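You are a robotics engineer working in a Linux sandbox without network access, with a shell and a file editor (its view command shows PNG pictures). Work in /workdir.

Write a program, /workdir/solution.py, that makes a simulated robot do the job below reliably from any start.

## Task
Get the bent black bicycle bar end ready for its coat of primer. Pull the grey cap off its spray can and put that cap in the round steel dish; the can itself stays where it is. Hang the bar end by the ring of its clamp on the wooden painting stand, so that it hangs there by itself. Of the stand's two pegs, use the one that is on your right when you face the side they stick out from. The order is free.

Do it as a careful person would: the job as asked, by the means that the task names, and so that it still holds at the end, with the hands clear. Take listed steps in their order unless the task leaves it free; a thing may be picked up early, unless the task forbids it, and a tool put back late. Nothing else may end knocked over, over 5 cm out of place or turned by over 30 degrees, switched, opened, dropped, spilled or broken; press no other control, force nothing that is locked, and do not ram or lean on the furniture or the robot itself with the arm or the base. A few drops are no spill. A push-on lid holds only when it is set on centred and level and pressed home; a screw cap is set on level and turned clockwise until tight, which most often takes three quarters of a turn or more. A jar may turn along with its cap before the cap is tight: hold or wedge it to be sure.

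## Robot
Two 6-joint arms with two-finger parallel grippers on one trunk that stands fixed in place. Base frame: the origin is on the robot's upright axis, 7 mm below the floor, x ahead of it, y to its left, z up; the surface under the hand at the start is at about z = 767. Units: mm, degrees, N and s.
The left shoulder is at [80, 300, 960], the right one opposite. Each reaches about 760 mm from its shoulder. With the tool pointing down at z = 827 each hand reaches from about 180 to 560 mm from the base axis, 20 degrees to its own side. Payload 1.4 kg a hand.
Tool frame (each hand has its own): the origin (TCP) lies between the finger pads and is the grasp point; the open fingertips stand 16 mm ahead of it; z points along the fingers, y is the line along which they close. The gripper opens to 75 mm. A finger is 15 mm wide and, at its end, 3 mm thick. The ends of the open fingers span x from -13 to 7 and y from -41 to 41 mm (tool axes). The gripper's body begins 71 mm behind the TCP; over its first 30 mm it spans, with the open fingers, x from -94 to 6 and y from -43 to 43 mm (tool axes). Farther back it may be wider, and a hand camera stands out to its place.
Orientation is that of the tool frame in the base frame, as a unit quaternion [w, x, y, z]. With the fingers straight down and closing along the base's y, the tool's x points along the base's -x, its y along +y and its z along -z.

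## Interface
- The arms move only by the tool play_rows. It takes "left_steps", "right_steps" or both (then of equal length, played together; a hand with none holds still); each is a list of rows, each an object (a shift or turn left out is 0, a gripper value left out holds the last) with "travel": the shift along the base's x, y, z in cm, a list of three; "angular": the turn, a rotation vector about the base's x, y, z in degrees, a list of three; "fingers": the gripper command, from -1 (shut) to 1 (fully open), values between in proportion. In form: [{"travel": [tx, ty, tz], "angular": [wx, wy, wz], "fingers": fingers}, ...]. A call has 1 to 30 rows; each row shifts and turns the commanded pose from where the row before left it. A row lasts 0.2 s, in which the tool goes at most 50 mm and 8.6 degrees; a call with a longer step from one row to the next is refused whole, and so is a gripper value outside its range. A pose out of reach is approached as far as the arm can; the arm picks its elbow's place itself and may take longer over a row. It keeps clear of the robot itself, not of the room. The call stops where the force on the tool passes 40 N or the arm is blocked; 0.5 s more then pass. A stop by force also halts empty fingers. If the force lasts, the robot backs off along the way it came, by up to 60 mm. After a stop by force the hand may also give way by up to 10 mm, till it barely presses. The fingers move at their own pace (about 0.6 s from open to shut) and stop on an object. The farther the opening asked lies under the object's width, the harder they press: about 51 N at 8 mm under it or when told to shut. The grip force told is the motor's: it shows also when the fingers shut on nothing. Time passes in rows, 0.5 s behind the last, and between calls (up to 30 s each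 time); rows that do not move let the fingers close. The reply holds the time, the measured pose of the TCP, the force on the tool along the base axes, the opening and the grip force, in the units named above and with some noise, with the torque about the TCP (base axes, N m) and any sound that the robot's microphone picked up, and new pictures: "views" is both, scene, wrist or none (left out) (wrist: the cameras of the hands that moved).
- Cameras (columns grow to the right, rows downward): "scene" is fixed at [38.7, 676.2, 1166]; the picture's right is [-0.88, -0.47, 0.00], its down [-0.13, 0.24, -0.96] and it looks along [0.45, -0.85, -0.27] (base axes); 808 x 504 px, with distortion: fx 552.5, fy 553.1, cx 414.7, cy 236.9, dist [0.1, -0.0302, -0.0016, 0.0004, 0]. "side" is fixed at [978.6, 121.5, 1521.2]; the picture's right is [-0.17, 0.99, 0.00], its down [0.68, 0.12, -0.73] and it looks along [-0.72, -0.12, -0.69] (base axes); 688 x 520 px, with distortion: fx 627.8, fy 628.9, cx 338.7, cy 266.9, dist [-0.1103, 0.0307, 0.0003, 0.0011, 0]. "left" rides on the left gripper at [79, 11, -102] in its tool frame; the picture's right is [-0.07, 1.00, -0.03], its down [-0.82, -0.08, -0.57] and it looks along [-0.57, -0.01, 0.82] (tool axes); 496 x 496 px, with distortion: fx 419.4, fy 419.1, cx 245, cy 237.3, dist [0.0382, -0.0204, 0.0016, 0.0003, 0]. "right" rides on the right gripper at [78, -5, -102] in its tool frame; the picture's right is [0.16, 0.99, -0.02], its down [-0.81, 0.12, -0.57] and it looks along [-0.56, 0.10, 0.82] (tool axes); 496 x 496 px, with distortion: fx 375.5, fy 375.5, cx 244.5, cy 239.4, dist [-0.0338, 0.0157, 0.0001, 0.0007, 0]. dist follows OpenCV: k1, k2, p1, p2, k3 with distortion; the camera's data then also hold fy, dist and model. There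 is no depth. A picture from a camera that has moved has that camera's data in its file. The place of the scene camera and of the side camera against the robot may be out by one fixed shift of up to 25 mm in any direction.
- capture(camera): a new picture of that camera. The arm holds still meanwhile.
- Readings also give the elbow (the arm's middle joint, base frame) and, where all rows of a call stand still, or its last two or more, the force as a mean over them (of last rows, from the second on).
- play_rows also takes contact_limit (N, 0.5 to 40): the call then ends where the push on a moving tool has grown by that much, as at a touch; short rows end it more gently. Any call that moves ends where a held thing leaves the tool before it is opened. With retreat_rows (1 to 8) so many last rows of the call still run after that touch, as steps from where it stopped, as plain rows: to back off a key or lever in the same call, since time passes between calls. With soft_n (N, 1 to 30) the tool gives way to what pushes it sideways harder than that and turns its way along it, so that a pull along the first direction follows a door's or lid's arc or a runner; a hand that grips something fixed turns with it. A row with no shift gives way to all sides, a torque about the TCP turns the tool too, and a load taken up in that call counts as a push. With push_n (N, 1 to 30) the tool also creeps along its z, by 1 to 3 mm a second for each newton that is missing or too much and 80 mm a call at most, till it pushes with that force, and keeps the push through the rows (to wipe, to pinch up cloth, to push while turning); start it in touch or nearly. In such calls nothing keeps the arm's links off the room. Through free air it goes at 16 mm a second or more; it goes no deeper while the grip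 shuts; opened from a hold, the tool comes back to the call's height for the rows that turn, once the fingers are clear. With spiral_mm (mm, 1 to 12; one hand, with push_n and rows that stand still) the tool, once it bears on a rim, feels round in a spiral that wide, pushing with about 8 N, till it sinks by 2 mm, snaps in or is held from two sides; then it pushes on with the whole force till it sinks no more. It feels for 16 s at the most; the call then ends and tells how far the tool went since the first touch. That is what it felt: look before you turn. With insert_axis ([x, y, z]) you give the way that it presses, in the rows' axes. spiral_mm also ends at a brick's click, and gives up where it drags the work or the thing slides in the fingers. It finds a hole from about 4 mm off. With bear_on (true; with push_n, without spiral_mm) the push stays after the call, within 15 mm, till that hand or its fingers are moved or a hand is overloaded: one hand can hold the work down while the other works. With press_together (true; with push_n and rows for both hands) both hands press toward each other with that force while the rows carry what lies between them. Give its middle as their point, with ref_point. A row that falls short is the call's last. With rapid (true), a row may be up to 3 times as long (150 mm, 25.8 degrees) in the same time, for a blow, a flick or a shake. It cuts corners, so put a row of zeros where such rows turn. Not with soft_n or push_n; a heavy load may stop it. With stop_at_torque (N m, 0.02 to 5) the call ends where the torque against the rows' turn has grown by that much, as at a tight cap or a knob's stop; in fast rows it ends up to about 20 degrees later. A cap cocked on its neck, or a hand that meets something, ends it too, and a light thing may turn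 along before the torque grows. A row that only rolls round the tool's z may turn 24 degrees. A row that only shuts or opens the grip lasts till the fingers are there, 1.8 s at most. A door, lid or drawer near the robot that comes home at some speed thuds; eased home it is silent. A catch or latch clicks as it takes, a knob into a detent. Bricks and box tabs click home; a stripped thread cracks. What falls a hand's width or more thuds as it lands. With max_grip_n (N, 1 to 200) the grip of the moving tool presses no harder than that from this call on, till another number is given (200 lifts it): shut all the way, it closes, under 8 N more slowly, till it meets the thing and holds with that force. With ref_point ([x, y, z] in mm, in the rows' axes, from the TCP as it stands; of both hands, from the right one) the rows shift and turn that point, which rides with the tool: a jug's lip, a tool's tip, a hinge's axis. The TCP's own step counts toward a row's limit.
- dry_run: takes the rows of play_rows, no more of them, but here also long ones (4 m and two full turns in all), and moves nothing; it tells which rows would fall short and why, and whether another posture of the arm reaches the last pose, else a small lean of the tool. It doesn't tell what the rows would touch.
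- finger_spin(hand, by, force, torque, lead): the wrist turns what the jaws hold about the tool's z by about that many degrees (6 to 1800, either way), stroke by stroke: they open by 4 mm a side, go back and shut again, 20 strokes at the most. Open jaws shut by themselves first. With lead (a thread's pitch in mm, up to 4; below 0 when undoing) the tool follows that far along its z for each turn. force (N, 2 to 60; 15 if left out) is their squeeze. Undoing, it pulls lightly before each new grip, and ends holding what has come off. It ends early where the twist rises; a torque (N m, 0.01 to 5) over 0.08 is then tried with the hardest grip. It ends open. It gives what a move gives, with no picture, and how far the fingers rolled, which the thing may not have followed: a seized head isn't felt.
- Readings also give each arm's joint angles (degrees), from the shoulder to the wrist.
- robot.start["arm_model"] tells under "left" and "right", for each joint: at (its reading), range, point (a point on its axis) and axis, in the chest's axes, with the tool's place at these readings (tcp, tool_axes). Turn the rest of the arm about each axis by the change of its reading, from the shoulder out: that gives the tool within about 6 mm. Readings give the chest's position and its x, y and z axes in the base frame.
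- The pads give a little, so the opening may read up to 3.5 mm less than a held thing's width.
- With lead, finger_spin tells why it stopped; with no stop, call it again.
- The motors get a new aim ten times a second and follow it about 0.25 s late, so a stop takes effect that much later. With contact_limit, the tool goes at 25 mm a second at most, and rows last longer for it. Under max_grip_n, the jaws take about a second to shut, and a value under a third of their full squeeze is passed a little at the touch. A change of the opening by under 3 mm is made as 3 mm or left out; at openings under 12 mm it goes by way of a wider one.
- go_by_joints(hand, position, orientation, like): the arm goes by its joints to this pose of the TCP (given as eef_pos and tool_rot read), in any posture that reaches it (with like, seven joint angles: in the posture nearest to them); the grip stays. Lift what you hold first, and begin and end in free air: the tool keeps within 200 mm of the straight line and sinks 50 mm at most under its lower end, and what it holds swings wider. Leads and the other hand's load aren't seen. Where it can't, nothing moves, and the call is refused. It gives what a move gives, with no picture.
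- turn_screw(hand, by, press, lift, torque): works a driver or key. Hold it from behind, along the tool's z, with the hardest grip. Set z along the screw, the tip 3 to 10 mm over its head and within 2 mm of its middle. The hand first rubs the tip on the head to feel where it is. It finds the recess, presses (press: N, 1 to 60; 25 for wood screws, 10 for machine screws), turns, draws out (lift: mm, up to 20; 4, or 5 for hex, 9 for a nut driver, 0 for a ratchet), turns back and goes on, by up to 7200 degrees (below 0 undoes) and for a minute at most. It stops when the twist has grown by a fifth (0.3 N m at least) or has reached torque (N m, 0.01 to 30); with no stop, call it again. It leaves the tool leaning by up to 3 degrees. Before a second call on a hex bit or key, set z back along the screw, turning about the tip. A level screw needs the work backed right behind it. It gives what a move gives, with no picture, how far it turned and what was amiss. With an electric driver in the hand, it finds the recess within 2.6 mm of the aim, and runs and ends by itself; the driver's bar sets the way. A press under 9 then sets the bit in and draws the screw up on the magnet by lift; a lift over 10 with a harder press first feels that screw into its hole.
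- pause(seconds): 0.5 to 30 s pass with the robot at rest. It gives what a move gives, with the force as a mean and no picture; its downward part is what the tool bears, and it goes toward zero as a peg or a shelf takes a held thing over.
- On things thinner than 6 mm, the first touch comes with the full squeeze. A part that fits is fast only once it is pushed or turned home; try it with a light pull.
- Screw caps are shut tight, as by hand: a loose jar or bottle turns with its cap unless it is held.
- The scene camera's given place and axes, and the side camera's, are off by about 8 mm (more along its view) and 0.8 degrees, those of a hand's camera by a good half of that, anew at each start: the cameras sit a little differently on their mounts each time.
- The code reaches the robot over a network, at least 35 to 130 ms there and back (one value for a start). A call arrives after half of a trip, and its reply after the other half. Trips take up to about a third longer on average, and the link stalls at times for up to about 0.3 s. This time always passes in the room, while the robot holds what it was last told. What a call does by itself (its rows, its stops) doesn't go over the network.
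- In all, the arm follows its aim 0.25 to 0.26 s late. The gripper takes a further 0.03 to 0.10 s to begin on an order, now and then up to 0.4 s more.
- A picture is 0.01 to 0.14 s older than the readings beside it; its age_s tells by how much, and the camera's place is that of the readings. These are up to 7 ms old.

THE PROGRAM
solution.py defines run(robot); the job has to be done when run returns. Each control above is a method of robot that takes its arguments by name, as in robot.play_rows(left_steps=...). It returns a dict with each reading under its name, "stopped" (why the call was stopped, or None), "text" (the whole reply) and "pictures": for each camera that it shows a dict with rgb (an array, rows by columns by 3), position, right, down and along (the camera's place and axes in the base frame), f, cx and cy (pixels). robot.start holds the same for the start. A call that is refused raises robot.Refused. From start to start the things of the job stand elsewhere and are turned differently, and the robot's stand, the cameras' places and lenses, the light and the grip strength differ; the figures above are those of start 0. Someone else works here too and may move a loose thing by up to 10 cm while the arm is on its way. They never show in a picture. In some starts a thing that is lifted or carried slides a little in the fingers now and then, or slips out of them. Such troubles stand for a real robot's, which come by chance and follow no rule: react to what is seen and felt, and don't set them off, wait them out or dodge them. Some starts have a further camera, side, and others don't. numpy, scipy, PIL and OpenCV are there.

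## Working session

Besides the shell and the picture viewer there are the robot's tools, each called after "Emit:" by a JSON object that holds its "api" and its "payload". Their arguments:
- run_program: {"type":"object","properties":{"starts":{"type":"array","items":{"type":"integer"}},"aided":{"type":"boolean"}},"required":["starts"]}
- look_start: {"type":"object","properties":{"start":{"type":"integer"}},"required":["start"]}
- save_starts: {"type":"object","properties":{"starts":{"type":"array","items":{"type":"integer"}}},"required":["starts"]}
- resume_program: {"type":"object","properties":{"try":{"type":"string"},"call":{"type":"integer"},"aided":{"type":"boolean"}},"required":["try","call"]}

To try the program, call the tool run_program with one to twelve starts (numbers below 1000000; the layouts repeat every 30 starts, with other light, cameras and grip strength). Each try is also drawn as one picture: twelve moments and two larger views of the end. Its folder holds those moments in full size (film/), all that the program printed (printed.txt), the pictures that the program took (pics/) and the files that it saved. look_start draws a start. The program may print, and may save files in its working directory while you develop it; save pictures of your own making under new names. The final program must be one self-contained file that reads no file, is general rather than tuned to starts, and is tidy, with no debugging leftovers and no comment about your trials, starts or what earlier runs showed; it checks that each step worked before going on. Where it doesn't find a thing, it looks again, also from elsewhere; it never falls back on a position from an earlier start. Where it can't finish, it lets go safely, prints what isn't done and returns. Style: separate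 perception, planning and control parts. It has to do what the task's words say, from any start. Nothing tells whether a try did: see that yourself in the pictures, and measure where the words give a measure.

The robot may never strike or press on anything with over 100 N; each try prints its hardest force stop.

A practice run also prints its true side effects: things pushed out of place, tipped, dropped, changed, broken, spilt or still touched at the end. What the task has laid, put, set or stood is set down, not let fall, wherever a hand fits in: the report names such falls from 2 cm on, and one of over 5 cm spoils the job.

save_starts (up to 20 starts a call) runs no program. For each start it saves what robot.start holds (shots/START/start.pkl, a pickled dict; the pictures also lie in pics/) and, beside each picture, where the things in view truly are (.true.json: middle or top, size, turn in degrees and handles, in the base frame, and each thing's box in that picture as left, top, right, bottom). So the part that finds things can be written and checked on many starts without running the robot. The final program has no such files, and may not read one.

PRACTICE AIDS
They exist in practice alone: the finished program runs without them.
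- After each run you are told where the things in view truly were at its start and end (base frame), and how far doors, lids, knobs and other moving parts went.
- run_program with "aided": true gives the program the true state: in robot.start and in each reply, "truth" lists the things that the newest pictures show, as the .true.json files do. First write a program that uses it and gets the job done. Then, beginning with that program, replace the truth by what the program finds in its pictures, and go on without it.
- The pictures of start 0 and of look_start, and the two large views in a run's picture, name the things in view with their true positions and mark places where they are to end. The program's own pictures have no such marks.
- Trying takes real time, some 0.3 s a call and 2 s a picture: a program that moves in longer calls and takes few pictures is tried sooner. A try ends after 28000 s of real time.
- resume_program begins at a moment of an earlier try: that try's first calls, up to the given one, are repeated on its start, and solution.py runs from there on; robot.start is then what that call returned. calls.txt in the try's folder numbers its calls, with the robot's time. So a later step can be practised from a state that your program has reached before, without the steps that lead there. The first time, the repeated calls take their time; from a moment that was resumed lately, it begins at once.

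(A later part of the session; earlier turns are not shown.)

```bash
cd /workdir && cat src/a_geometry.py src/kinematics.py src/b_solids.py src/c_things.py
```

```text
import itertools
from contextlib import suppress
from dataclasses import dataclass, replace
from functools import cache, cached_property

import cv2
import numpy as np
from scipy.spatial.distance import cdist
from scipy.spatial.transform import Rotation

# ======================================================================================
# Geometry. Lengths are in mm, angles in degrees, poses are 4 x 4 matrices.
# ======================================================================================

X, Y, Z = np.eye(3)
HANDS = ("left", "right")


def unit(v):
    v = np.asarray(v, float)
    return v / np.maximum(np.linalg.norm(v, axis=-1, keepdims=True), 1e-9)


def length(v):
    return np.linalg.norm(v, axis=-1)


def heading(v):
    return np.degrees(np.arctan2(v[1], v[0]))


def bearing(angle):
    return np.array([np.cos(np.radians(angle)), np.sin(np.radians(angle)), 0.0])


def wrap(angle):
    return (angle + 180.0) % 360.0 - 180.0


def rotation(vector):
    return cv2.Rodrigues(np.radians(np.asarray(vector, float)))[0]


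def rotation_vector(matrix):
    return Rotation.from_matrix(matrix[:3, :3]).as_rotvec(degrees=True)


def square_axes(*columns):
    """The rotation that is nearest to three rounded axes."""
    return Rotation.from_matrix(np.column_stack(columns)).as_matrix()


def make_pose(position=(0, 0, 0), axes=np.eye(3)):
    pose = np.eye(4)
    pose[:3, :3], pose[:3, 3] = axes, position
    return pose


def upright(position, yaw=0.0):
    return make_pose(position, rotation(Z * yaw))


def inverse(pose):
    return make_pose(-pose[:3, :3].T @ pose[:3, 3], pose[:3, :3].T)


def apply(pose, points):
    return np.asarray(points, float) @ pose[:3, :3].T + pose[:3, 3]


def origin(pose):
    return pose[:3, 3].copy()


def shifted(pose, shift):
    return make_pose(pose[:3, 3] + shift, pose[:3, :3])


def turn_about(point, vector):
    """The motion that turns everything about a point by a rotation vector."""
    axes = rotation(vector)
    return make_pose(point - axes @ point, axes)


def nudged(pose, pivot, values):
    """The pose turned about a point of its own frame by values[3:] and shifted by values[:3]."""
    return shifted(turn_about(apply(pose, pivot), values[3:]) @ pose, values[:3])


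def difference(start, end):
    """The shift and the rotation vector that lead from one pose to another."""
    return end[:3, 3] - start[:3, 3], rotation_vector(end[:3, :3] @ start[:3, :3].T)


def interpolate(start, end, step, turn_step):
    """Evenly spaced poses after start, up to and including end."""
    shift, turn = difference(start, end)
    count = max(1, int(np.ceil(max(length(shift) / step, length(turn) / turn_step))))
    return [make_pose(start[:3, 3] + shift * k, rotation(turn * k) @ start[:3, :3])
            for k in np.arange(1, count + 1) / count]


def tool_axes(azimuth, tilt, roll=0.0):
    """Tool axes with the fingers tilted from straight down towards an azimuth."""
    return rotation(Z * azimuth) @ rotation(Y * (180.0 - tilt)) @ rotation(Z * roll)
from a_geometry import *


class Kinematics:
    """Closed-form kinematics of one arm, read from the robot's own arm model."""

    JOINTS = [0, 1, 3, 4, 5, 6]
    SQUARE = np.array([0.0, 0.0, 90.0, 0.0, 90.0, 0.0])  # upper arm up, forearm and tool ahead

    def __init__(self, model, chest):
        self.at = np.array(model["at"])[self.JOINTS]
        self.limits = np.array(model["range"])[self.JOINTS]
        self.points = np.array(model["point"])[self.JOINTS] + chest
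        self.axes = unit(np.array(model["axis"])[self.JOINTS])
        self.tool = make_pose(np.array(model["tcp"]) + chest, square_axes(*model["tool_axes"]))
        points, axes, tool = self.forward(self.SQUARE)
        self.signs = np.sign((axes * [Z, Y, Y, Y, Z, X]).sum(axis=1))
        self.base = points[0] * [1, 1, 0]
        self.shoulder = points[1] - self.base
        self.upper, self.fore = points[2] - points[1], points[3] - points[2]
        self.wrist_link = points[4, 0] - points[3, 0]
        self.wrist = apply(inverse(tool), points[3] + X * self.wrist_link)
        self.ahead = tool[:3, :3]

    def forward(self, angles):
        """A point on each joint's axis, the axes and the tool's pose."""
        motion, points, axes = np.eye(4), [], []
        for point, axis, change in zip(self.points, self.axes, angles - self.at):
            points.append(apply(motion, point))
            axes.append(motion[:3, :3] @ axis)
            motion = motion @ turn_about(point, axis * change)
        return np.array(points), np.array(axes), motion @ self.tool

    def solve(self, pose):
        """The joint angles for a tool pose with the elbow up, or None beyond the arm's length."""
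        wrist = apply(pose, self.wrist) - self.base
        swing = heading(wrist)
        to_plane = rotation(-Z * swing)
        axes = to_plane @ pose[:3, :3]
        pitch = heading([axes[0, 2], -axes[2, 2]])
        yaw = np.degrees(np.arcsin(np.clip(axes[1, 2], -1, 1)))
        pitched = rotation(Y * pitch)
        rolled = (pitched @ rotation(Z * yaw)).T @ axes @ self.ahead.T
        reach = to_plane @ wrist - pitched[:, 0] * self.wrist_link - self.shoulder
        upper, fore, span = length(self.upper), length(self.fore), length(reach)
        if not abs(upper - fore) < span < upper + fore:
            return None
        bend = np.arccos((span ** 2 - upper ** 2 - fore ** 2) / (2 * upper * fore))
        lean = heading(reach[[2, 0]]) - heading([upper + fore * np.cos(bend), fore * np.sin(bend)])
        elbow = np.degrees(bend) - heading(self.fore[[2, 0]])
        changes = [swing, lean, elbow, wrap(pitch - lean - elbow), yaw, heading(rolled[1:, 1])]
        return self.SQUARE + self.signs * changes

    def reserve(self, angles):
        """Degrees left to the nearest joint limit or to a straight elbow; below 0 out of reach."""
        if angles is None:
            return -90.0
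        bend = angles[2] - self.SQUARE[2] + heading(self.fore[[2, 0]])
        return min((angles - self.limits[:, 0]).min(), (self.limits[:, 1] - angles).min(),
                   (bend - 18.0) / 2)

    def torques(self, angles, force):
        """The joint torques (N m) with which the TCP exerts a force (N)."""
        points, axes, tool = self.forward(angles)
        return np.cross(axes, origin(tool) - points) @ force / 1000
from a_geometry import *


def slab_span(start, ray, half):
    """The stretch of the rays start + t * ray over which a coordinate stays within +-half."""
    ray = np.where(np.abs(ray) < 1e-9, 1e-9, ray)
    first, second = (-half - start) / ray, (half - start) / ray
    return np.minimum(first, second), np.maximum(first, second)


def spaced(extent, spacing):
    """Evenly spaced stations on a stretch that is centred on zero."""
    count = max(1, int(round(extent / spacing)))
    return ((np.arange(count) + 0.5) / count - 0.5) * extent


def moved_balls(pose, balls):
    return np.column_stack([apply(pose, balls[:, :3]), balls[:, 3]])


def gap_between(balls, others):
    return (cdist(balls[:, :3], others[:, :3]) - balls[:, 3:] - others[:, 3]).min()


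def balls_hide(balls, eye, points):
    """Which of the points lie behind one of the balls, seen from the eye."""
    along = unit(points - eye) @ (balls[:, :3] - eye).T
    pierced = length(balls[:, :3] - eye) ** 2 - along ** 2 < balls[:, 3] ** 2
    return (pierced & (along > 0) & (along < length(points - eye)[:, None])).any(axis=1)


class Box:
    """A box between two corners. Its methods work in its own frame, which is at pose."""

    def __init__(self, low, high):
        self.pose = make_pose(np.add(low, high) / 2)
        self.half = np.subtract(high, low) / 2

    def distance(self, points):
        beyond = np.abs(points) - self.half
        return length(np.maximum(beyond, 0)) + np.minimum(beyond.max(axis=-1), 0)

    def hides(self, eye, points, grow):
        enter, leave = slab_span(eye, points - eye, self.half + grow)
        return np.maximum(enter.max(axis=1), 0) < np.minimum(leave.min(axis=1), 1)

    def edges(self, eye, spacing):
        points, tangents = [np.empty((0, 3))], [np.empty((0, 3))]
        for axis, signs in itertools.product(range(3), itertools.product((-1, 1), repeat=2)):
            corner = np.insert(np.array(signs, float), axis, 0.0)
            if (eye * corner > self.half).any():
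                direction = np.eye(3)[axis]
                stations = spaced(2 * self.half[axis], spacing)
                points.append(corner * self.half + np.outer(stations, direction))
                tangents.append(np.tile(direction, (len(stations), 1)))
        return np.vstack(points), np.vstack(tangents)


class Rod:
    """A cylinder between two points; rims tells where along it (0 to 1) a circle shows."""

    def __init__(self, start, end, radius, rims=(0, 1)):
        axis = unit(np.subtract(end, start))
        across = unit(np.cross(axis, Y if abs(axis[1]) < 0.9 else X))
        axes = np.column_stack([across, np.cross(axis, across), axis])
        self.pose = make_pose(np.add(start, end) / 2, axes)
        self.half, self.radius, self.rims = length(np.subtract(end, start)) / 2, radius, rims

    def distance(self, points):
        radial, axial = length(points[..., :2]) - self.radius, np.abs(points[..., 2]) - self.half
        return (np.hypot(np.maximum(radial, 0), np.maximum(axial, 0))
                + np.minimum(np.maximum(radial, axial), 0))

    def hides(self, eye, points, grow):
        rays = points - eye
        enter, leave = slab_span(eye[2], rays[:, 2], self.half + grow)
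        square = np.maximum((rays[:, :2] ** 2).sum(axis=1), 1e-9)
        nearest = -(rays[:, :2] @ eye[:2]) / square
        chord = np.sqrt(np.maximum(
            nearest ** 2 - (eye[:2] @ eye[:2] - (self.radius + grow) ** 2) / square, 0))
        return (np.maximum(np.maximum(enter, nearest - chord), 0)
                < np.minimum(np.minimum(leave, nearest + chord), 1))

    def edges(self, eye, spacing):
        towards = unit(eye * [1, 1, 0])
        ratio = min(self.radius / max(length(eye[:2]), 1e-6), 1.0)
        stations = np.outer(spaced(2 * self.half, spacing), Z)
        aside = np.array([-towards[1], towards[0], 0]) * np.sqrt(1 - ratio ** 2)
        points = [self.radius * (towards * ratio + side * aside) + stations for side in (-1, 1)]
        tangents = [np.tile(Z, (2 * len(stations), 1))]
        angles = spaced(2 * np.pi, min(spacing / self.radius, 0.5))
        circle = np.column_stack([np.cos(angles), np.sin(angles), 0 * angles])
        for rim in self.rims:
            points.append(circle * self.radius + Z * (2 * rim - 1) * self.half)
            tangents.append(circle[:, [1, 0, 2]] * [-1, 1, 0])
        return np.vstack(points), np.vstack(tangents)


class Shape:
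    """A rigid thing made of solids, in its own frame; its edges are sampled at a spacing."""

    def __init__(self, *solids, spacing=4.0):
        self.solids, self.spacing = solids, spacing
        self.middle = np.mean([origin(solid.pose) for solid in solids], axis=0)
        self.inverses = [inverse(solid.pose) for solid in solids]

    @cached_property
    def balls(self):
        """Balls (x, y, z, radius) that roughly fill a shape made of rods."""
        return np.array([[*apply(rod.pose, Z * station), rod.radius * 1.15]
                         for rod in self.solids for station in spaced(2 * rod.half, 1.5 * rod.radius)])

    def distance(self, points):
        return np.min([solid.distance(apply(back, points))
                       for solid, back in zip(self.solids, self.inverses)], axis=0)

    def hides(self, eye, points, grow=-0.3):
        """Which of the points the shape, grown by so much, hides from the eye."""
        return np.any([solid.hides(apply(back, eye), apply(back, points), grow)
                       for solid, back in zip(self.solids, self.inverses)], axis=0)

    def edges(self, eye, spacing):
        """Points on the edges and outlines that show from the eye, with their tangents."""
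        points, tangents = [], []
        for solid, back in zip(self.solids, self.inverses):
            own_points, own_tangents = solid.edges(apply(back, eye), spacing)
            points.append(apply(solid.pose, own_points))
            tangents.append(own_tangents @ solid.pose[:3, :3].T)
        points, tangents = np.vstack(points), np.vstack(tangents)
        showing = ~self.hides(eye, points)
        return points[showing], tangents[showing]
from b_solids import *
from kinematics import *

# ======================================================================================
# What the things of the job, and the robot itself, look like.
# ======================================================================================

# A spray can, from the middle of its foot. The label's borders show as circles.
CAP_RADIUS, CAP_HALF, CAP_SEAT = 32.5, 22.5, 178.5
CAN_WALL = Rod(Z * 3, Z * 152, 33.0, rims=(0.18, 0.775))
CAN = Shape(CAN_WALL, Rod(Z * (CAP_SEAT - CAP_HALF), Z * (CAP_SEAT + CAP_HALF), CAP_RADIUS))
BARE_CAN = Shape(CAN_WALL, Rod(Z * 152, Z * 175, 17.0, rims=(1,)), Rod(Z * 175, Z * 191, 7.0, rims=(1,)))
CAP = Shape(Rod(-Z * CAP_HALF, Z * CAP_HALF, CAP_RADIUS), spacing=3.0)

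# The dish, from the middle of its foot; its rim is what shows best.
DISH_FLOOR = 13.0


def dish_shape(radius):
    return Shape(Rod(Z * 41, Z * 42, radius, rims=(1,)), spacing=6.0)


# The painting stand, from the middle of its foot. Its pegs stick out towards -y,
# so whoever faces them has +x on the right. A peg's frame is at its tip, y towards the board.
RIGHT_PEG, LEFT_PEG = (make_pose([x, -39.5, 256.2], rotation(-X * 4)) for x in (70, -70))
STAND_FOOT = 15.4
STAND = Shape(Box([-140, -75, 0], [140, 75, STAND_FOOT]), Box([-129, 45.7, STAND_FOOT], [129, 62.8, 290]),
              *(Rod(origin(peg), apply(peg, Y * 84), 6.4, rims=(0,)) for peg in (RIGHT_PEG, LEFT_PEG)),
              spacing=6.0)

# The bar end, from the middle of its ring: x along the tube, y along the ring's axis.
# The tube's far part, its tail, is bent towards -y.
TUBE_RADIUS, RING_RADIUS, RING_HALF = 10.6, 16.0, 12.0
BAR_CORNER, BAR_BEND = X * 111.6, 55.4
BAR_LINE = ([X * 12] + [[88, -45, 0] + 45 * bearing(90 - angle) for angle in np.linspace(0, BAR_BEND, 4)]
            + [BAR_CORNER + 77 * bearing(-BAR_BEND)])
BAR = Shape(Rod(-Y * RING_HALF, Y * RING_HALF, RING_RADIUS), Rod([-21.3, 0, -9], [-21.3, 0, 9], 7.5),
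            *(Rod(start, end, TUBE_RADIUS, rims=()) for start, end in zip(BAR_LINE, BAR_LINE[1:-1])),
            Rod(BAR_LINE[-2], BAR_LINE[-1], TUBE_RADIUS, rims=(1,)), spacing=3.0)

TRUNK = Shape(Box([-110, -430, 700], [165, 430, 860]), Rod([-45, 0, 860], [-45, 0, 1800], 30),
              Rod([60, 300, 860], [60, 300, 990], 50), Rod([60, -300, 860], [60, -300, 990], 50))

# A finger's outline as the hand's camera sees it: tool frame, but y from the finger's inner face.
FULLY_OPEN = 75.0
FINGER_OUTLINE = np.array([[13, 18.6, -55], [9.5, 5.9, -16], [6.5, 2.1, 16],
                           [-4, 0, 15.5], [-16, 0, 1.8], [-43, 0, -40]])
FINGER_ROOT = np.array([[-62, 0, -52], [-62, 0, -70], [14, 22, -70]])

# The hand's bulk as balls (x, y, z, radius).
FINGER_BALLS = np.vstack([np.linspace(first, last, count) for first, last, count in (
    ((5, 1.5, 14.5, 1.5), (6, 3, -16, 3.5), 5), ((5, 4.5, -26, 4.5), (3, 10, -60, 10), 4),
    ((-3, 1.5, 14.5, 1.5), (-37, 8, -44, 8), 7), ((-50, 10, -56, 10), (-82, 10, -64, 10), 3),
    ((-8, 4, -20, 4), (-25, 10, -60, 10), 3))])
HAND_BALLS = np.vstack([[(x, y, -86, 16) for x in (-78, -44, -10) for y in (-46, -16, 16, 46)],
                        np.linspace((-44, 0, -116, 35), (-44, 0, -170, 36), 3),
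                        np.linspace((5, 0, -124, 10), (68, 0, -124, 10), 4), [(97, 0, -124, 23)]])


def both_fingers(points, width):
    """Points, or balls, of one finger as they lie on both at an opening."""
    first, second = np.array(points, float), np.array(points, float)
    first[:, 1] += width / 2
    second[:, 1] = -first[:, 1]
    return first, second


class OpenFingers:
    """The outline of the open fingers, to be fitted like a shape."""
    spacing, middle = 2.5, np.zeros(3)

    @staticmethod
    def edges(eye, spacing):
        points, tangents = [], []
        for corners in both_fingers(FINGER_OUTLINE, FULLY_OPEN):
            for start, end in zip(corners, corners[1:]):
                stations = spaced(length(end - start), spacing)
                points.append((start + end) / 2 + np.outer(stations, unit(end - start)))
                tangents.append(np.tile(unit(end - start), (len(stations), 1)))
        return np.vstack(points), np.vstack(tangents)


@dataclass(eq=False)
class Thing:
    """A shape at a pose: in the base frame or, while it is held, in the tool frame."""
    shape: Shape
    pose: np.ndarray

    @property
    def middle(self):
        return apply(self.pose, self.shape.middle)

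    def gap(self, balls):
        return (self.shape.distance(apply(inverse(self.pose), balls[:, :3])) - balls[:, 3]).min()

    def hides(self, eye, points, grow=-0.3):
        back = inverse(self.pose)
        return self.shape.hides(apply(back, eye), apply(back, points), grow)


class Limb(Kinematics):
    """An arm's kinematics together with its calibration, its present state and its bulk."""

    def __init__(self, model, chest):
        super().__init__(model, chest)
        self.errors = np.zeros(6), np.zeros(3)  # of the joints' readings and of the arm's place
        self.mount = np.eye(4)                  # the camera within the tool frame
        self.table_colour = None                # as the hand's camera sees it
        self.angles, self.width, self.load = self.at, FULLY_OPEN, None

    def angles_for(self, pose):
        """The readings at which the tool is truly at a pose, or None beyond the arm's length."""
        offsets, shift = self.errors
        angles = self.solve(shifted(pose, -shift))
        return None if angles is None else angles - offsets

    def pose_at(self, angles, errors=None):
        offsets, shift = errors or self.errors
        return shifted(self.forward(angles + offsets)[2], shift)

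    @property
    def pose(self):
        return self.pose_at(self.angles)

    def bulk(self, *poses):
        """All the balls of the arm at these poses, or else where it is."""
        postures = [self.angles_for(pose) for pose in poses] or [self.angles]
        return np.vstack([part for angles in postures for part in self.balls(angles, self.width, self.load)])

    def balls(self, angles, width, load=None):
        """The bulk of the fingers with their load, of hand and forearm, and of the upper arm."""
        offsets, shift = self.errors
        points, axes, tool = self.forward(angles + offsets)
        points, tool = points + shift, shifted(tool, shift)
        crook = points[2] + 55 * unit(np.cross(points[3] - points[2], axes[2] * self.signs[2]))
        motor = apply(tool, self.wrist) + 58 * axes[4] * self.signs[4]
        forearm = np.linspace([*crook, 42], [*points[3], 45], 7)
        tips = np.vstack([*both_fingers(FINGER_BALLS, width)]
                         + ([moved_balls(load.pose, load.shape.balls)] if load else []))
        return (moved_balls(tool, tips), np.vstack([moved_balls(tool, HAND_BALLS), [*motor, 42], forearm]),
                np.linspace([*points[1], 42], [*points[2], 42], 6))
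```

```bash
cd /workdir && cat src/d_view.py src/e_scene.py
```

```text
from c_things import *

# ======================================================================================
# Perception: pictures, and the fitting of shapes to the edges in them.
# ======================================================================================


def sample(image, pixels):
    """The image's values at fractional pixels."""
    flat = np.asarray(pixels, np.float32).reshape(-1, pixels.shape[-2], 2)
    values = cv2.remap(image, flat, None, cv2.INTER_LINEAR, borderMode=cv2.BORDER_REPLICATE)
    return values.reshape(pixels.shape[:-1] + image.shape[2:])


class View:
    """A picture freed of distortion, with its camera's pose and its edges."""

    DIRECTIONS = 12
    HALF_EDGE = 0.015  # the relative change per pixel that counts as half an edge
    TONES = np.float32([[0.33, 0.34, 0.33], [0.7, 0.0, -0.7], [-0.4, 0.8, -0.4]])

    def __init__(self, picture, pose):
        self.pose, self.eye = pose, origin(pose)
        self.focal = np.array([picture["f"], picture.get("fy", picture["f"])], float)
        self.centre = np.array([picture["cx"], picture["cy"]], float)
        lens = np.array([[self.focal[0], 0, self.centre[0]], [0, self.focal[1], self.centre[1]], Z])
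        rgb = np.float32(picture["rgb"])
        self.size = np.array(rgb.shape[1::-1])
        source = cv2.initUndistortRectifyMap(lens, np.array(picture.get("dist", [0.0] * 5), float),
                                             None, lens, tuple(self.size), cv2.CV_32FC2)[0]
        self.rgb = cv2.remap(rgb, source, None, cv2.INTER_CUBIC, borderMode=cv2.BORDER_REPLICATE)
        self.clear = ((source > 2) & (source < self.size - 3)).all(axis=2)
        self.clear[[0, -1]] = self.clear[:, [0, -1]] = False
        smooth = cv2.GaussianBlur(self.rgb, None, 0.9)
        level = cv2.GaussianBlur(self.rgb, None, 5.0) + 12.0
        self.slopes = [(cv2.Scharr(smooth, cv2.CV_32F, *order) / 32 / level) @ self.TONES.T
                       for order in ((1, 0), (0, 1))]
        self.maps = {}
        self.screens, self.balls = [], np.empty((0, 4))  # what may stand in the way

    def pixels(self, local):
        """Where points that are given in the camera's frame show."""
        return local[..., :2] / np.maximum(local[..., 2:], 1e-3) * self.focal + self.centre

    def project(self, points):
        return self.pixels(apply(inverse(self.pose), points))

    def slack(self, point):
        """The pixels by which a roughly placed outline near this point may miss its edges."""
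        return int(np.clip(2.0 * self.focal[0] / length(point - self.eye), 3, 7))

    def cells(self, pixels):
        """The rows and the columns of the nearest pixels."""
        column, row = np.moveaxis(np.clip(pixels + 0.5, 0, self.size - 1).astype(int), -1, 0)
        return row, column

    def shows(self, pixels):
        return self.clear[self.cells(pixels)]

    def cover(self, corners, margin):
        """Marks what the convex body with these corners hides as not to be seen."""
        hull = cv2.convexHull(np.clip(self.project(corners), -1e4, 1e4).astype(np.int32))
        mask = cv2.fillConvexPoly(np.zeros(self.clear.shape, np.uint8), hull, 1)
        self.clear &= cv2.polylines(mask, [hull], True, 1, 2 * margin + 1) == 0
        self.maps = {}

    def outline(self, shape, pose, coarseness=1):
        """The shape's edge points in its own frame, their pixels and their normals in the picture."""
        points, tangents = shape.edges(apply(inverse(pose), self.eye), shape.spacing * coarseness)
        pixels = self.project(apply(pose, points))
        along = unit(self.project(apply(pose, points + tangents * 0.1)) - pixels)
        return points, pixels, along[:, ::-1] * [-1, 1]

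    def sees(self, shape, points):
        """Which points of a shape, given in the base frame, are in the picture and not screened."""
        hidden = [screen.hides(self.eye, points, 1.5) for screen in self.screens if screen.shape is not shape]
        return self.shows(self.project(points)) & ~np.any(hidden + [balls_hide(self.balls, self.eye, points)], axis=0)

    def direction_bins(self, normals):
        angles = np.arctan2(normals[:, 1], normals[:, 0])
        return np.rint(angles / np.pi * self.DIRECTIONS).astype(int) % self.DIRECTIONS

    def edge_map(self, slack):
        """For each direction and pixel: how surely (0 to 1) such an edge is within slack pixels."""
        if slack not in self.maps:
            across, down = self.slopes
            xx, xy, yy = (cv2.GaussianBlur((a * b).sum(axis=2), None, 1.2)
                          for a, b in ((across, across), (across, down), (down, down)))
            disc = cv2.getStructuringElement(cv2.MORPH_ELLIPSE, (2 * slack + 1,) * 2)
            layers = []
            for angle in np.arange(self.DIRECTIONS) * 180.0 / self.DIRECTIONS:
                cos, sin = np.float32(bearing(angle)[:2])
                square = cos * cos * xx + 2 * cos * sin * xy + sin * sin * yy
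                strength = np.sqrt(np.maximum(square - 4 * (xx + yy - square), 0)) * self.clear
                layer = cv2.dilate(strength / (strength + self.HALF_EDGE), disc)
                layers.append(cv2.GaussianBlur(layer, None, 0.3 + slack / 2))
            self.maps[slack] = np.array(layers)
        return self.maps[slack]

    def nearest_edges(self, pixels, normals, reach):
        """The offset along each normal to the likeliest edge, and that edge's sureness."""
        steps = np.arange(-2 * reach - 1, 2 * reach + 2) / 2
        lines = pixels[:, None] + steps[:, None] * normals[:, None]
        beside = (normals[:, ::-1] * [-1, 1])[:, None]
        across, down = (np.mean([sample(slope, lines + k * beside) for k in (-2, 0, 2)], axis=0)
                        for slope in self.slopes)
        cos, sin = normals[:, 0, None, None], normals[:, 1, None, None]
        strength = length(across * cos + down * sin)
        aligned = np.maximum(strength - 1.5 * length(down * cos - across * sin), 0)[:, 1:-1]
        before, here, after = strength[:, :-2], strength[:, 1:-1], strength[:, 2:]
        peaks = aligned * ((here >= before) & (here > after) & self.shows(lines[:, 1:-1]))
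        best = np.argmax(np.sqrt(peaks) * np.exp(-(steps[1:-1] / reach) ** 2), axis=1)
        before, here, after, peak = (a[np.arange(len(best)), best] for a in (before, here, after, peaks))
        fraction = np.clip((after - before) / np.maximum(2 * here - before - after, 1e-9), -1, 1)
        return steps[1:-1][best] + fraction / 4, peak / (peak + self.HALF_EDGE)


@dataclass(eq=False)
class Match:
    """A shape at a pose, and how well its edges agree with a picture."""
    view: View
    shape: Shape
    pose: np.ndarray
    support: float = 0.0  # 0 to 1: how surely its edges in view are met by edges in the picture
    seen: float = 0.0     # the share of its edges that is in view

    def __post_init__(self):
        points, pixels, normals = self.view.outline(self.shape, self.pose)
        seen = self.view.sees(self.shape, apply(self.pose, points))
        if seen.sum() >= 12:
            offsets, sureness = self.view.nearest_edges(pixels[seen], normals[seen], 3)
            self.support, self.seen = np.mean(sureness * np.exp(-(offsets / 2.5) ** 2)), seen.mean()

    @property
    def merit(self):
        return (self.support - 0.25) * np.sqrt(self.seen)

    @property
    def middle(self):
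        return apply(self.pose, self.shape.middle)


def fit_edges(sightings, count, reaches, first_poses):
    """Finds the unknowns, each of unit spread about zero, that lay shapes onto pictures' edges.

    sightings(unknowns) lists (view, shape, matrix from the shape's frame to the base frame).
    The edges are sought within the reaches (pixels) in turn, at first around first_poses.
    """
    unknowns, poses = np.zeros(count), first_poses
    for reach in reaches:
        targets, found = [], []
        for (view, shape, _), pose in zip(sightings(unknowns), poses):
            points, pixels, normals = view.outline(shape, pose)
            offsets, sureness = view.nearest_edges(pixels, normals, reach)
            keep = (sureness > 0.1) & view.sees(shape, apply(pose, points))
            targets.append((points[keep], normals[keep], ((pixels * normals).sum(axis=1) + offsets)[keep]))
            found.append([offsets[keep], sureness[keep]])
        gaps, sureness = np.hstack(found)

        def misfits(values):
            return np.concatenate([(view.project(apply(pose, points)) * normals).sum(axis=1) - levels
                                   for (view, _, pose), (points, normals, levels)
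                                   in zip(sightings(values), targets)] + [values])

        current = misfits(unknowns)
        slopes = np.array([misfits(unknowns + nudge) - current for nudge in np.eye(count) * 1e-3]).T / 1e-3
        step, weights = np.zeros(count), np.ones(len(current))
        for width in np.array([1.0, 1.0, 0.6, 0.4, 0.3, 0.3]) * reach:
            weights[:len(gaps)] = 0.4 * sureness / (1 + (gaps / width) ** 2) ** 2
            weighted = slopes.T * weights
            step = -np.linalg.solve(weighted @ slopes, weighted @ current)
            gaps = (current + slopes @ step)[:len(gaps)]
        unknowns = unknowns + step
        poses = [pose for _, _, pose in sightings(unknowns)]
    return unknowns


def edge_scores(view, shape, pose, shifts, slack):
    """How well the shape's outline meets the picture's edges after each of the shifts."""
    points, _, normals = view.outline(shape, pose, 2)
    cells = view.cells(view.project(apply(pose, points) + shifts[:, None]))
    sureness = view.edge_map(slack)[(view.direction_bins(normals), *cells)]
    return ((sureness - 0.35) * view.clear[cells]).mean(axis=1)


def grid(half, step, dimensions=2):
    """Shifts that fill a level square, or a cube."""
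    stations = spaced(2 * half, step)
    return np.array(list(itertools.product(stations, stations, stations if dimensions == 3 else [0.0])))


def refine(view, thing, spread, first_pose, frame=np.eye(4)):
    """Fits a thing whose pose within a frame is known to a spread (three shifts, three turns)."""
    def sightings(unknowns):
        return [(view, thing.shape, frame @ nudged(thing.pose, thing.shape.middle, unknowns * spread))]

    slack = view.slack(apply(frame, thing.middle))
    return Match(*sightings(fit_edges(sightings, 6, (3 * slack, 2 * slack, slack + 1, 3), [first_pose]))[0])


def track(view, thing, spread, frame=np.eye(4)):
    """As refine, but first slides the outline over the picture to where it lies best."""
    pose, middle = frame @ thing.pose, apply(frame, thing.middle)
    steps = frame[:3, :3] * spread[:3]
    telling = np.linalg.svd((view.project(middle + steps.T) - view.project(middle)).T)[2]
    offsets = grid(2.5, 0.15)
    shifts = offsets @ telling @ steps.T
    scores = edge_scores(view, thing.shape, pose, shifts, view.slack(middle)) - 0.003 * length(offsets) ** 2
    return refine(view, thing, spread, shifted(pose, shifts[scores.argmax()]), frame)
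from d_view import *

# ======================================================================================
# Perception: finding the things and keeping track of them with the hands' cameras.
# ======================================================================================

NOMINAL_TABLE = 762.0
WORK_MIDDLE, WORK_HALF = np.array([480.0, 100.0]), 660.0
CAN_NAMES = ("grey can", "blue can", "red can")

# How far a pose may be out: three shifts and three turns.
UNCALIBRATED = np.array([20, 20, 15, 2.5, 2.5, 10])
ON_TABLE = np.array([7, 7, 3, 1, 1, 4])
LOOSE = np.array([7, 7, 7, 4, 4, 4])
IN_HAND = np.array([4, 2, 4, 2, 5, 2])
ELSEWHERE = np.array([6, 6, 6, 3, 3, 3])
CAMERA_PLAY = np.array([1.2, 1.2, 1.2, 0.3, 0.3, 0.3])

# How far an arm's readings may be out: those of its six joints, and its TCP's at the start.
ARM_ERRORS = np.array([0.4, 0.4, 0.4, 2.5, 2.5, 2.5, 1.5, 1.5, 1.5])


def camera_pose(picture):
    return make_pose(picture["position"], square_axes(picture["right"], picture["down"], picture["along"]))


def calibrate_mount(pictures, mount):
    """The camera's true place on the hand, from where the open fingers show in its pictures."""
    views = [View(picture, mount) for picture in pictures]
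    shifts = grid(12.75, 1.5, dimensions=3)
    scores = sum(edge_scores(view, OpenFingers, np.eye(4), shifts, 3) for view in views)

    def sightings(unknowns):
        pose = nudged(np.eye(4), OpenFingers.middle, unknowns * [4, 4, 4, 0.2, 0.2, 0.2])
        return [(view, OpenFingers, pose) for view in views]

    unknowns = fit_edges(sightings, 6, (8, 5, 3, 2), [make_pose(shifts[scores.argmax()])] * len(views))
    return inverse(sightings(unknowns)[0][2]) @ mount


class HandView(View):
    """A hand camera's picture, without the parts that the hand itself takes up."""

    def __init__(self, picture, limb, angles, width):
        self.limb, self.angles, self.tool = limb, angles, limb.pose_at(angles)
        super().__init__(picture, self.tool @ limb.mount)
        for corners in (*both_fingers(np.vstack([FINGER_OUTLINE, FINGER_ROOT]), width),
                        list(itertools.product((-90, 8), (-95, 95), (-63, -85))),
                        list(itertools.product((0, 8), (-95, 95), (-63, -110)))):
            self.cover(apply(self.tool, corners), 4)

    def table_colours(self):
        cells = self.cells(self.project(grid(160, 8) * [1, 2.5, 1] + [500, 0, NOMINAL_TABLE]))
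        return self.rgb[cells][self.clear[cells]]

    @cached_property
    def tones(self):
        """Each pixel's brightness and warmth (red against blue), both relative to the table's."""
        relative = (np.maximum(cv2.GaussianBlur(self.rgb, None, 1.5), 0) + 3) / (self.limb.table_colour + 3)
        return relative.mean(axis=2), np.log(relative[..., 0] / relative[..., 2])

    def moved(self, tool):
        """The matrix that brings things to where they seem to be if the tool is truly at this pose."""
        return self.tool @ inverse(tool)


def ramp(values, low, high):
    return np.clip((values - low) / (high - low), 0, 1)


@dataclass
class Kind:
    """What a search needs to know of a thing."""
    shape: Shape
    attitudes: list      # the ways in which it can rest at the origin of a level top
    patches: np.ndarray  # points at which it shows its paint
    paint: callable      # (brightness, warmth) -> 0 to 1
    support: float       # the least support and
    seen: float          # the least share in view at which it counts as found
    spread: np.ndarray   # how far it may be from where it is expected

    def painted(self, view, paint, points):
        cells = view.cells(view.project(points))
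        shown = view.clear[cells]
        return (paint[cells] * shown).sum(axis=-1) / np.maximum(shown.sum(axis=-1), 0.4 * len(self.patches))

    def accepts(self, match):
        paint = self.painted(match.view, self.paint(*match.view.tones), apply(match.pose, self.patches))
        return match.support > self.support and match.seen > self.seen and paint > 0.5


def turned_round(poses, step, span=360):
    return [upright((0, 0, 0), yaw) @ pose for pose in poses for yaw in range(0, span, step)]


def lying_bar(roll):
    axes = rotation(Y * 2) @ rotation(X * roll)
    return make_pose(Z * 16.5 - axes @ BAR.middle * [1, 1, 0], axes)


KINDS = {
    "can": Kind(CAN, [np.eye(4)], np.linspace(Z * 55, Z * 95, 6),
                lambda bright, warm: ramp(bright, 0.3, 0.6) * ramp(abs(warm), 0.6, 0.35), 0.48, 0.35, ON_TABLE),
    "dish": Kind(dish_shape(73), [np.eye(4)], grid(45, 30) + Z * 41,
                 lambda bright, warm: ramp(bright, 0.2, 0.4) * ramp(abs(warm), 0.6, 0.35), 0.56, 0.55, ON_TABLE),
    "stand": Kind(STAND, turned_round([np.eye(4)], 6),
                  np.vstack([grid(150, 75) * [1, 0.5, 1] + Z * 15, grid(130, 87)[:, [0, 2, 1]] + [0, 54, 150]]),
                  lambda bright, warm: ramp(warm, 0.0, 0.3), 0.52, 0.3, ON_TABLE),
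    "bar end": Kind(BAR, turned_round([lying_bar(0), lying_bar(180)], 9), BAR.balls[2:, :3],
                    lambda bright, warm: ramp(bright, 0.7, 0.4), 0.55, 0.45, LOOSE),
    "cap": Kind(CAP, [make_pose(Z * CAP_HALF)] + turned_round([make_pose(Z * CAP_RADIUS, rotation(X * 90))], 12, 180),
                grid(18, 18, dimensions=3),
                lambda bright, warm: ramp(bright, 0.15, 0.35) * ramp(abs(warm + 0.2), 0.55, 0.3), 0.5, 0.5, LOOSE),
}


def search(view, kind, centre, half, spread, count=5):
    """The matches of a kind of thing that rests within a level square, the best first."""
    paint = kind.paint(*view.tones)
    cell = max(30.0, 0.3 * np.ptp(kind.patches, axis=0).max())
    waist = apply(kind.attitudes[0], kind.patches[0]) * Z
    hits = []
    for spot in centre + grid(half, 2 * cell):
        shifts = grid(cell * 1.1, np.clip(length(spot - view.eye) / 65, cell / 7, cell / 4))
        cells = view.cells(view.project(spot + waist + shifts))
        if spot[0] < 80 or length(spot - view.eye) > 900 or (paint[cells] * view.clear[cells]).mean() < 0.1:
            continue
        for pose in (shifted(attitude, spot) for attitude in kind.attitudes):
            painted = kind.painted(view, paint, apply(pose, kind.patches) + shifts[:, None])
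            likely = painted > 0.6
            if likely.any():
                scores = edge_scores(view, kind.shape, pose, shifts[likely], 4) * painted[likely]
                hits.append((scores.max(), shifted(pose, shifts[likely][scores.argmax()])))
    hits.sort(key=lambda hit: -hit[0])
    matches = [refine(view, Thing(kind.shape, pose), spread, pose) for score, pose in hits[:count] if score > 0.05]
    return sorted(filter(kind.accepts, matches), key=lambda match: -match.merit)


def can_name(match):
    """Tells the cans apart by the colour of their cap and shoulder."""
    cells = match.view.cells(match.view.project(apply(match.pose, grid(18, 9, dimensions=3) + Z * 180)))
    shown = match.view.clear[cells]
    if shown.sum() < 8:
        return None
    warmth = np.median(match.view.tones[1][cells][shown])
    return "red can" if warmth > 0.45 else "blue can" if warmth < -0.7 else "grey can"


class Scene:
    """The table's height and the things on it by name, as last seen."""

    def __init__(self):
        self.table, self.things = NOMINAL_TABLE, {}
        self.area = None  # a polygon round the places at which the things were found

    def kind(self, name):
        kind = KINDS["can" if name in CAN_NAMES else name]
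        return replace(kind, shape=self.things[name].shape) if name in self.things else kind

    def find_all(self, view):
        """The matches, by name, in a picture from a hand that is not calibrated yet."""
        found = {}
        for name in ("can", "stand", "dish", "bar end"):
            for match in search(view, KINDS[name], np.r_[WORK_MIDDLE, self.table], WORK_HALF, UNCALIBRATED, 8):
                if abs(match.pose[2, 3] - self.table) < 60:
                    found.setdefault(can_name(match) if name == "can" else name, match)
            view.screens = [Thing(CAN, match.pose) for match in found.values() if match.shape is CAN]
        return {name: match for name, match in found.items() if name}

    def update(self, view, name, within):
        """Looks for a thing where it was last seen, then within a distance. Tells if it is found."""
        thing, kind = self.things[name], self.kind(name)
        resting = track(view, Thing(thing.shape, self.levelled(name, thing)), ON_TABLE)
        as_last = track(view, thing, kind.spread)
        match = resting if resting.merit > as_last.merit - 0.04 else as_last
        matches = [match] if match.support > kind.support and match.seen > 0.25 else []
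        if not matches or match.support < 0.62:
            matches += search(view, kind, np.r_[thing.middle[:2], self.table], within, kind.spread)
        matches = [match for match in matches if thing.shape is not CAN or can_name(match) in (name, None)]
        if matches:
            thing.pose = max(matches, key=lambda match: match.merit).pose
        return bool(matches)

    def calibrate(self, findings):
        """Places the things and the table and finds each arm's errors so that all pictures agree."""
        groups = {}
        for name in dict.fromkeys(name for found in findings for name in found):
            matches = sorted((found[name] for found in findings if name in found), key=lambda match: -match.merit)
            groups[name] = max(([other for other in matches if agree(match, other)] for match in matches),
                               key=lambda group: sum(match.merit ** 2 for match in group))
        pairs = [(name, match) for name, group in groups.items() for match in group]
        views = list(dict.fromkeys(match.view for _, match in pairs))
        limbs = list(dict.fromkeys(view.limb for view in views))
        sizes = {**dict.fromkeys(groups, 3), **dict.fromkeys(views, 6), **dict.fromkeys(limbs, 9)}
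        ends = 2 + np.cumsum(list(sizes.values()))
        slots = {key: slice(end - size, end) for (key, size), end in zip(sizes.items(), ends)}
        resting = {name: self.levelled(name, group[0]) for name, group in groups.items()}

        def errors(limb, unknowns):
            offsets, shift = np.split(unknowns[slots[limb]] * ARM_ERRORS, [6])
            return offsets, shift + origin(limb.tool) - origin(limb.forward(limb.at + offsets)[2])

        def placed(name, unknowns):
            values = np.insert(unknowns[slots[name]] * [30, 30, 10], 2, [0, 0, 0])
            return shifted(nudged(resting[name], groups[name][0].shape.middle, values), Z * 10 * unknowns[0])

        def sightings(unknowns):
            sized = {"dish": np.diag([1 + 0.06 * unknowns[1]] * 3 + [1])}
            poses = {name: placed(name, unknowns) @ sized.get(name, np.eye(4)) for name in groups}
            tools = {view: view.limb.pose_at(view.angles, errors(view.limb, unknowns)) for view in views}
            moves = {view: view.moved(nudged(tools[view], np.zeros(3), unknowns[slots[view]] * CAMERA_PLAY))
                     for view in views}
            return [(match.view, match.shape, moves[match.view] @ poses[name]) for name, match in pairs]

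        best = fit_edges(sightings, ends[-1], (8, 5, 3, 3), [match.pose for _, match in pairs])
        self.table += 10 * best[0]
        for limb in limbs:
            limb.errors = errors(limb, best)
        for name, group in groups.items():
            shape = dish_shape(73 * (1 + 0.06 * best[1])) if name == "dish" else group[0].shape
            self.things[name] = Thing(shape, placed(name, best))
        self.area = cv2.convexHull(np.float32([apply(thing.pose, origin(solid.pose))[:2]
                                               for thing in self.things.values() for solid in thing.shape.solids]))

    def levelled(self, name, thing):
        """The thing's pose as it must be if it rests squarely on the table."""
        attitude = max(self.kind(name).attitudes, key=lambda attitude: attitude[2, :3] @ thing.pose[2, :3])
        turn = thing.pose[:3, :3] @ attitude[:3, :3].T
        pose = upright(Z * self.table, heading(turn[:, 0])) @ attitude
        return shifted(pose, (thing.middle - apply(pose, thing.shape.middle)) * [1, 1, 0])


def shows_all(findings):
    """Whether the pictures so far show the things of the job, and the tall things near them, well enough."""
    wanted = {"grey can": 0.6, "dish": 0.6, "stand": 0.6, "bar end": 0.6, "blue can": 0.3, "red can": 0.2}
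    return all(sum(found[name].merit for found in findings if name in found) > merit
               for name, merit in wanted.items())


def agree(match, other):
    """Whether two matches can be of the same thing."""
    return (length(match.middle - other.middle) < 70
            and length(difference(match.pose, other.pose)[1]) < 25)


def track_load(view, limb):
    """Follows the held thing in the hand's own picture and tells how far it has slid."""
    match = track(view, limb.load, IN_HAND, view.tool)
    if match.support < 0.35:
        return 0.0
    before, limb.load.pose = limb.load.pose, inverse(view.tool) @ match.pose
    return length(origin(before) - origin(limb.load.pose))


def relate_ring_to_peg(own_view, other_views, load, stand):
    """Corrects the held bar end's pose and the stand's, as they are for the hand that holds it,
    with that hand's picture and the other hand's. Tells how many of the latter showed both."""
    held = Thing(BAR, own_view.tool @ load.pose)
    matches = [Match(own_view, BAR, held.pose), track(own_view, stand, ELSEWHERE * [1, 1, 1, 0.3, 0.3, 0.3])]
    matches = [match for match in matches if match.support > 0.4]
    witnesses = []
    for view in other_views:
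        pair = [track(view, held, ELSEWHERE), track(view, stand, ELSEWHERE * [1, 1, 1, 0.3, 0.3, 0.3])]
        if min(match.support for match in pair) > 0.35:
            matches += pair
            witnesses.append(view)
    if not witnesses:
        return 0

    def corrected(unknowns):
        return (nudged(load.pose, BAR.middle, unknowns[:6] * IN_HAND),
                nudged(stand.pose, origin(RIGHT_PEG), unknowns[6:12] * [4, 4, 4, 1, 1, 1]))

    def sightings(unknowns):
        in_hand, standing = corrected(unknowns)
        poses = {BAR: own_view.tool @ in_hand, STAND: standing}
        moves = {view: view.moved(nudged(view.tool, np.zeros(3), play * 3 * CAMERA_PLAY))
                 for view, play in zip(witnesses, unknowns[12:].reshape(-1, 6))}
        return [(match.view, match.shape, moves.get(match.view, np.eye(4)) @ poses[match.shape])
                for match in matches]

    load.pose, stand.pose = corrected(
        fit_edges(sightings, 12 + 6 * len(witnesses), (5, 4, 3, 3), [match.pose for match in matches]))
    return len(witnesses)
```

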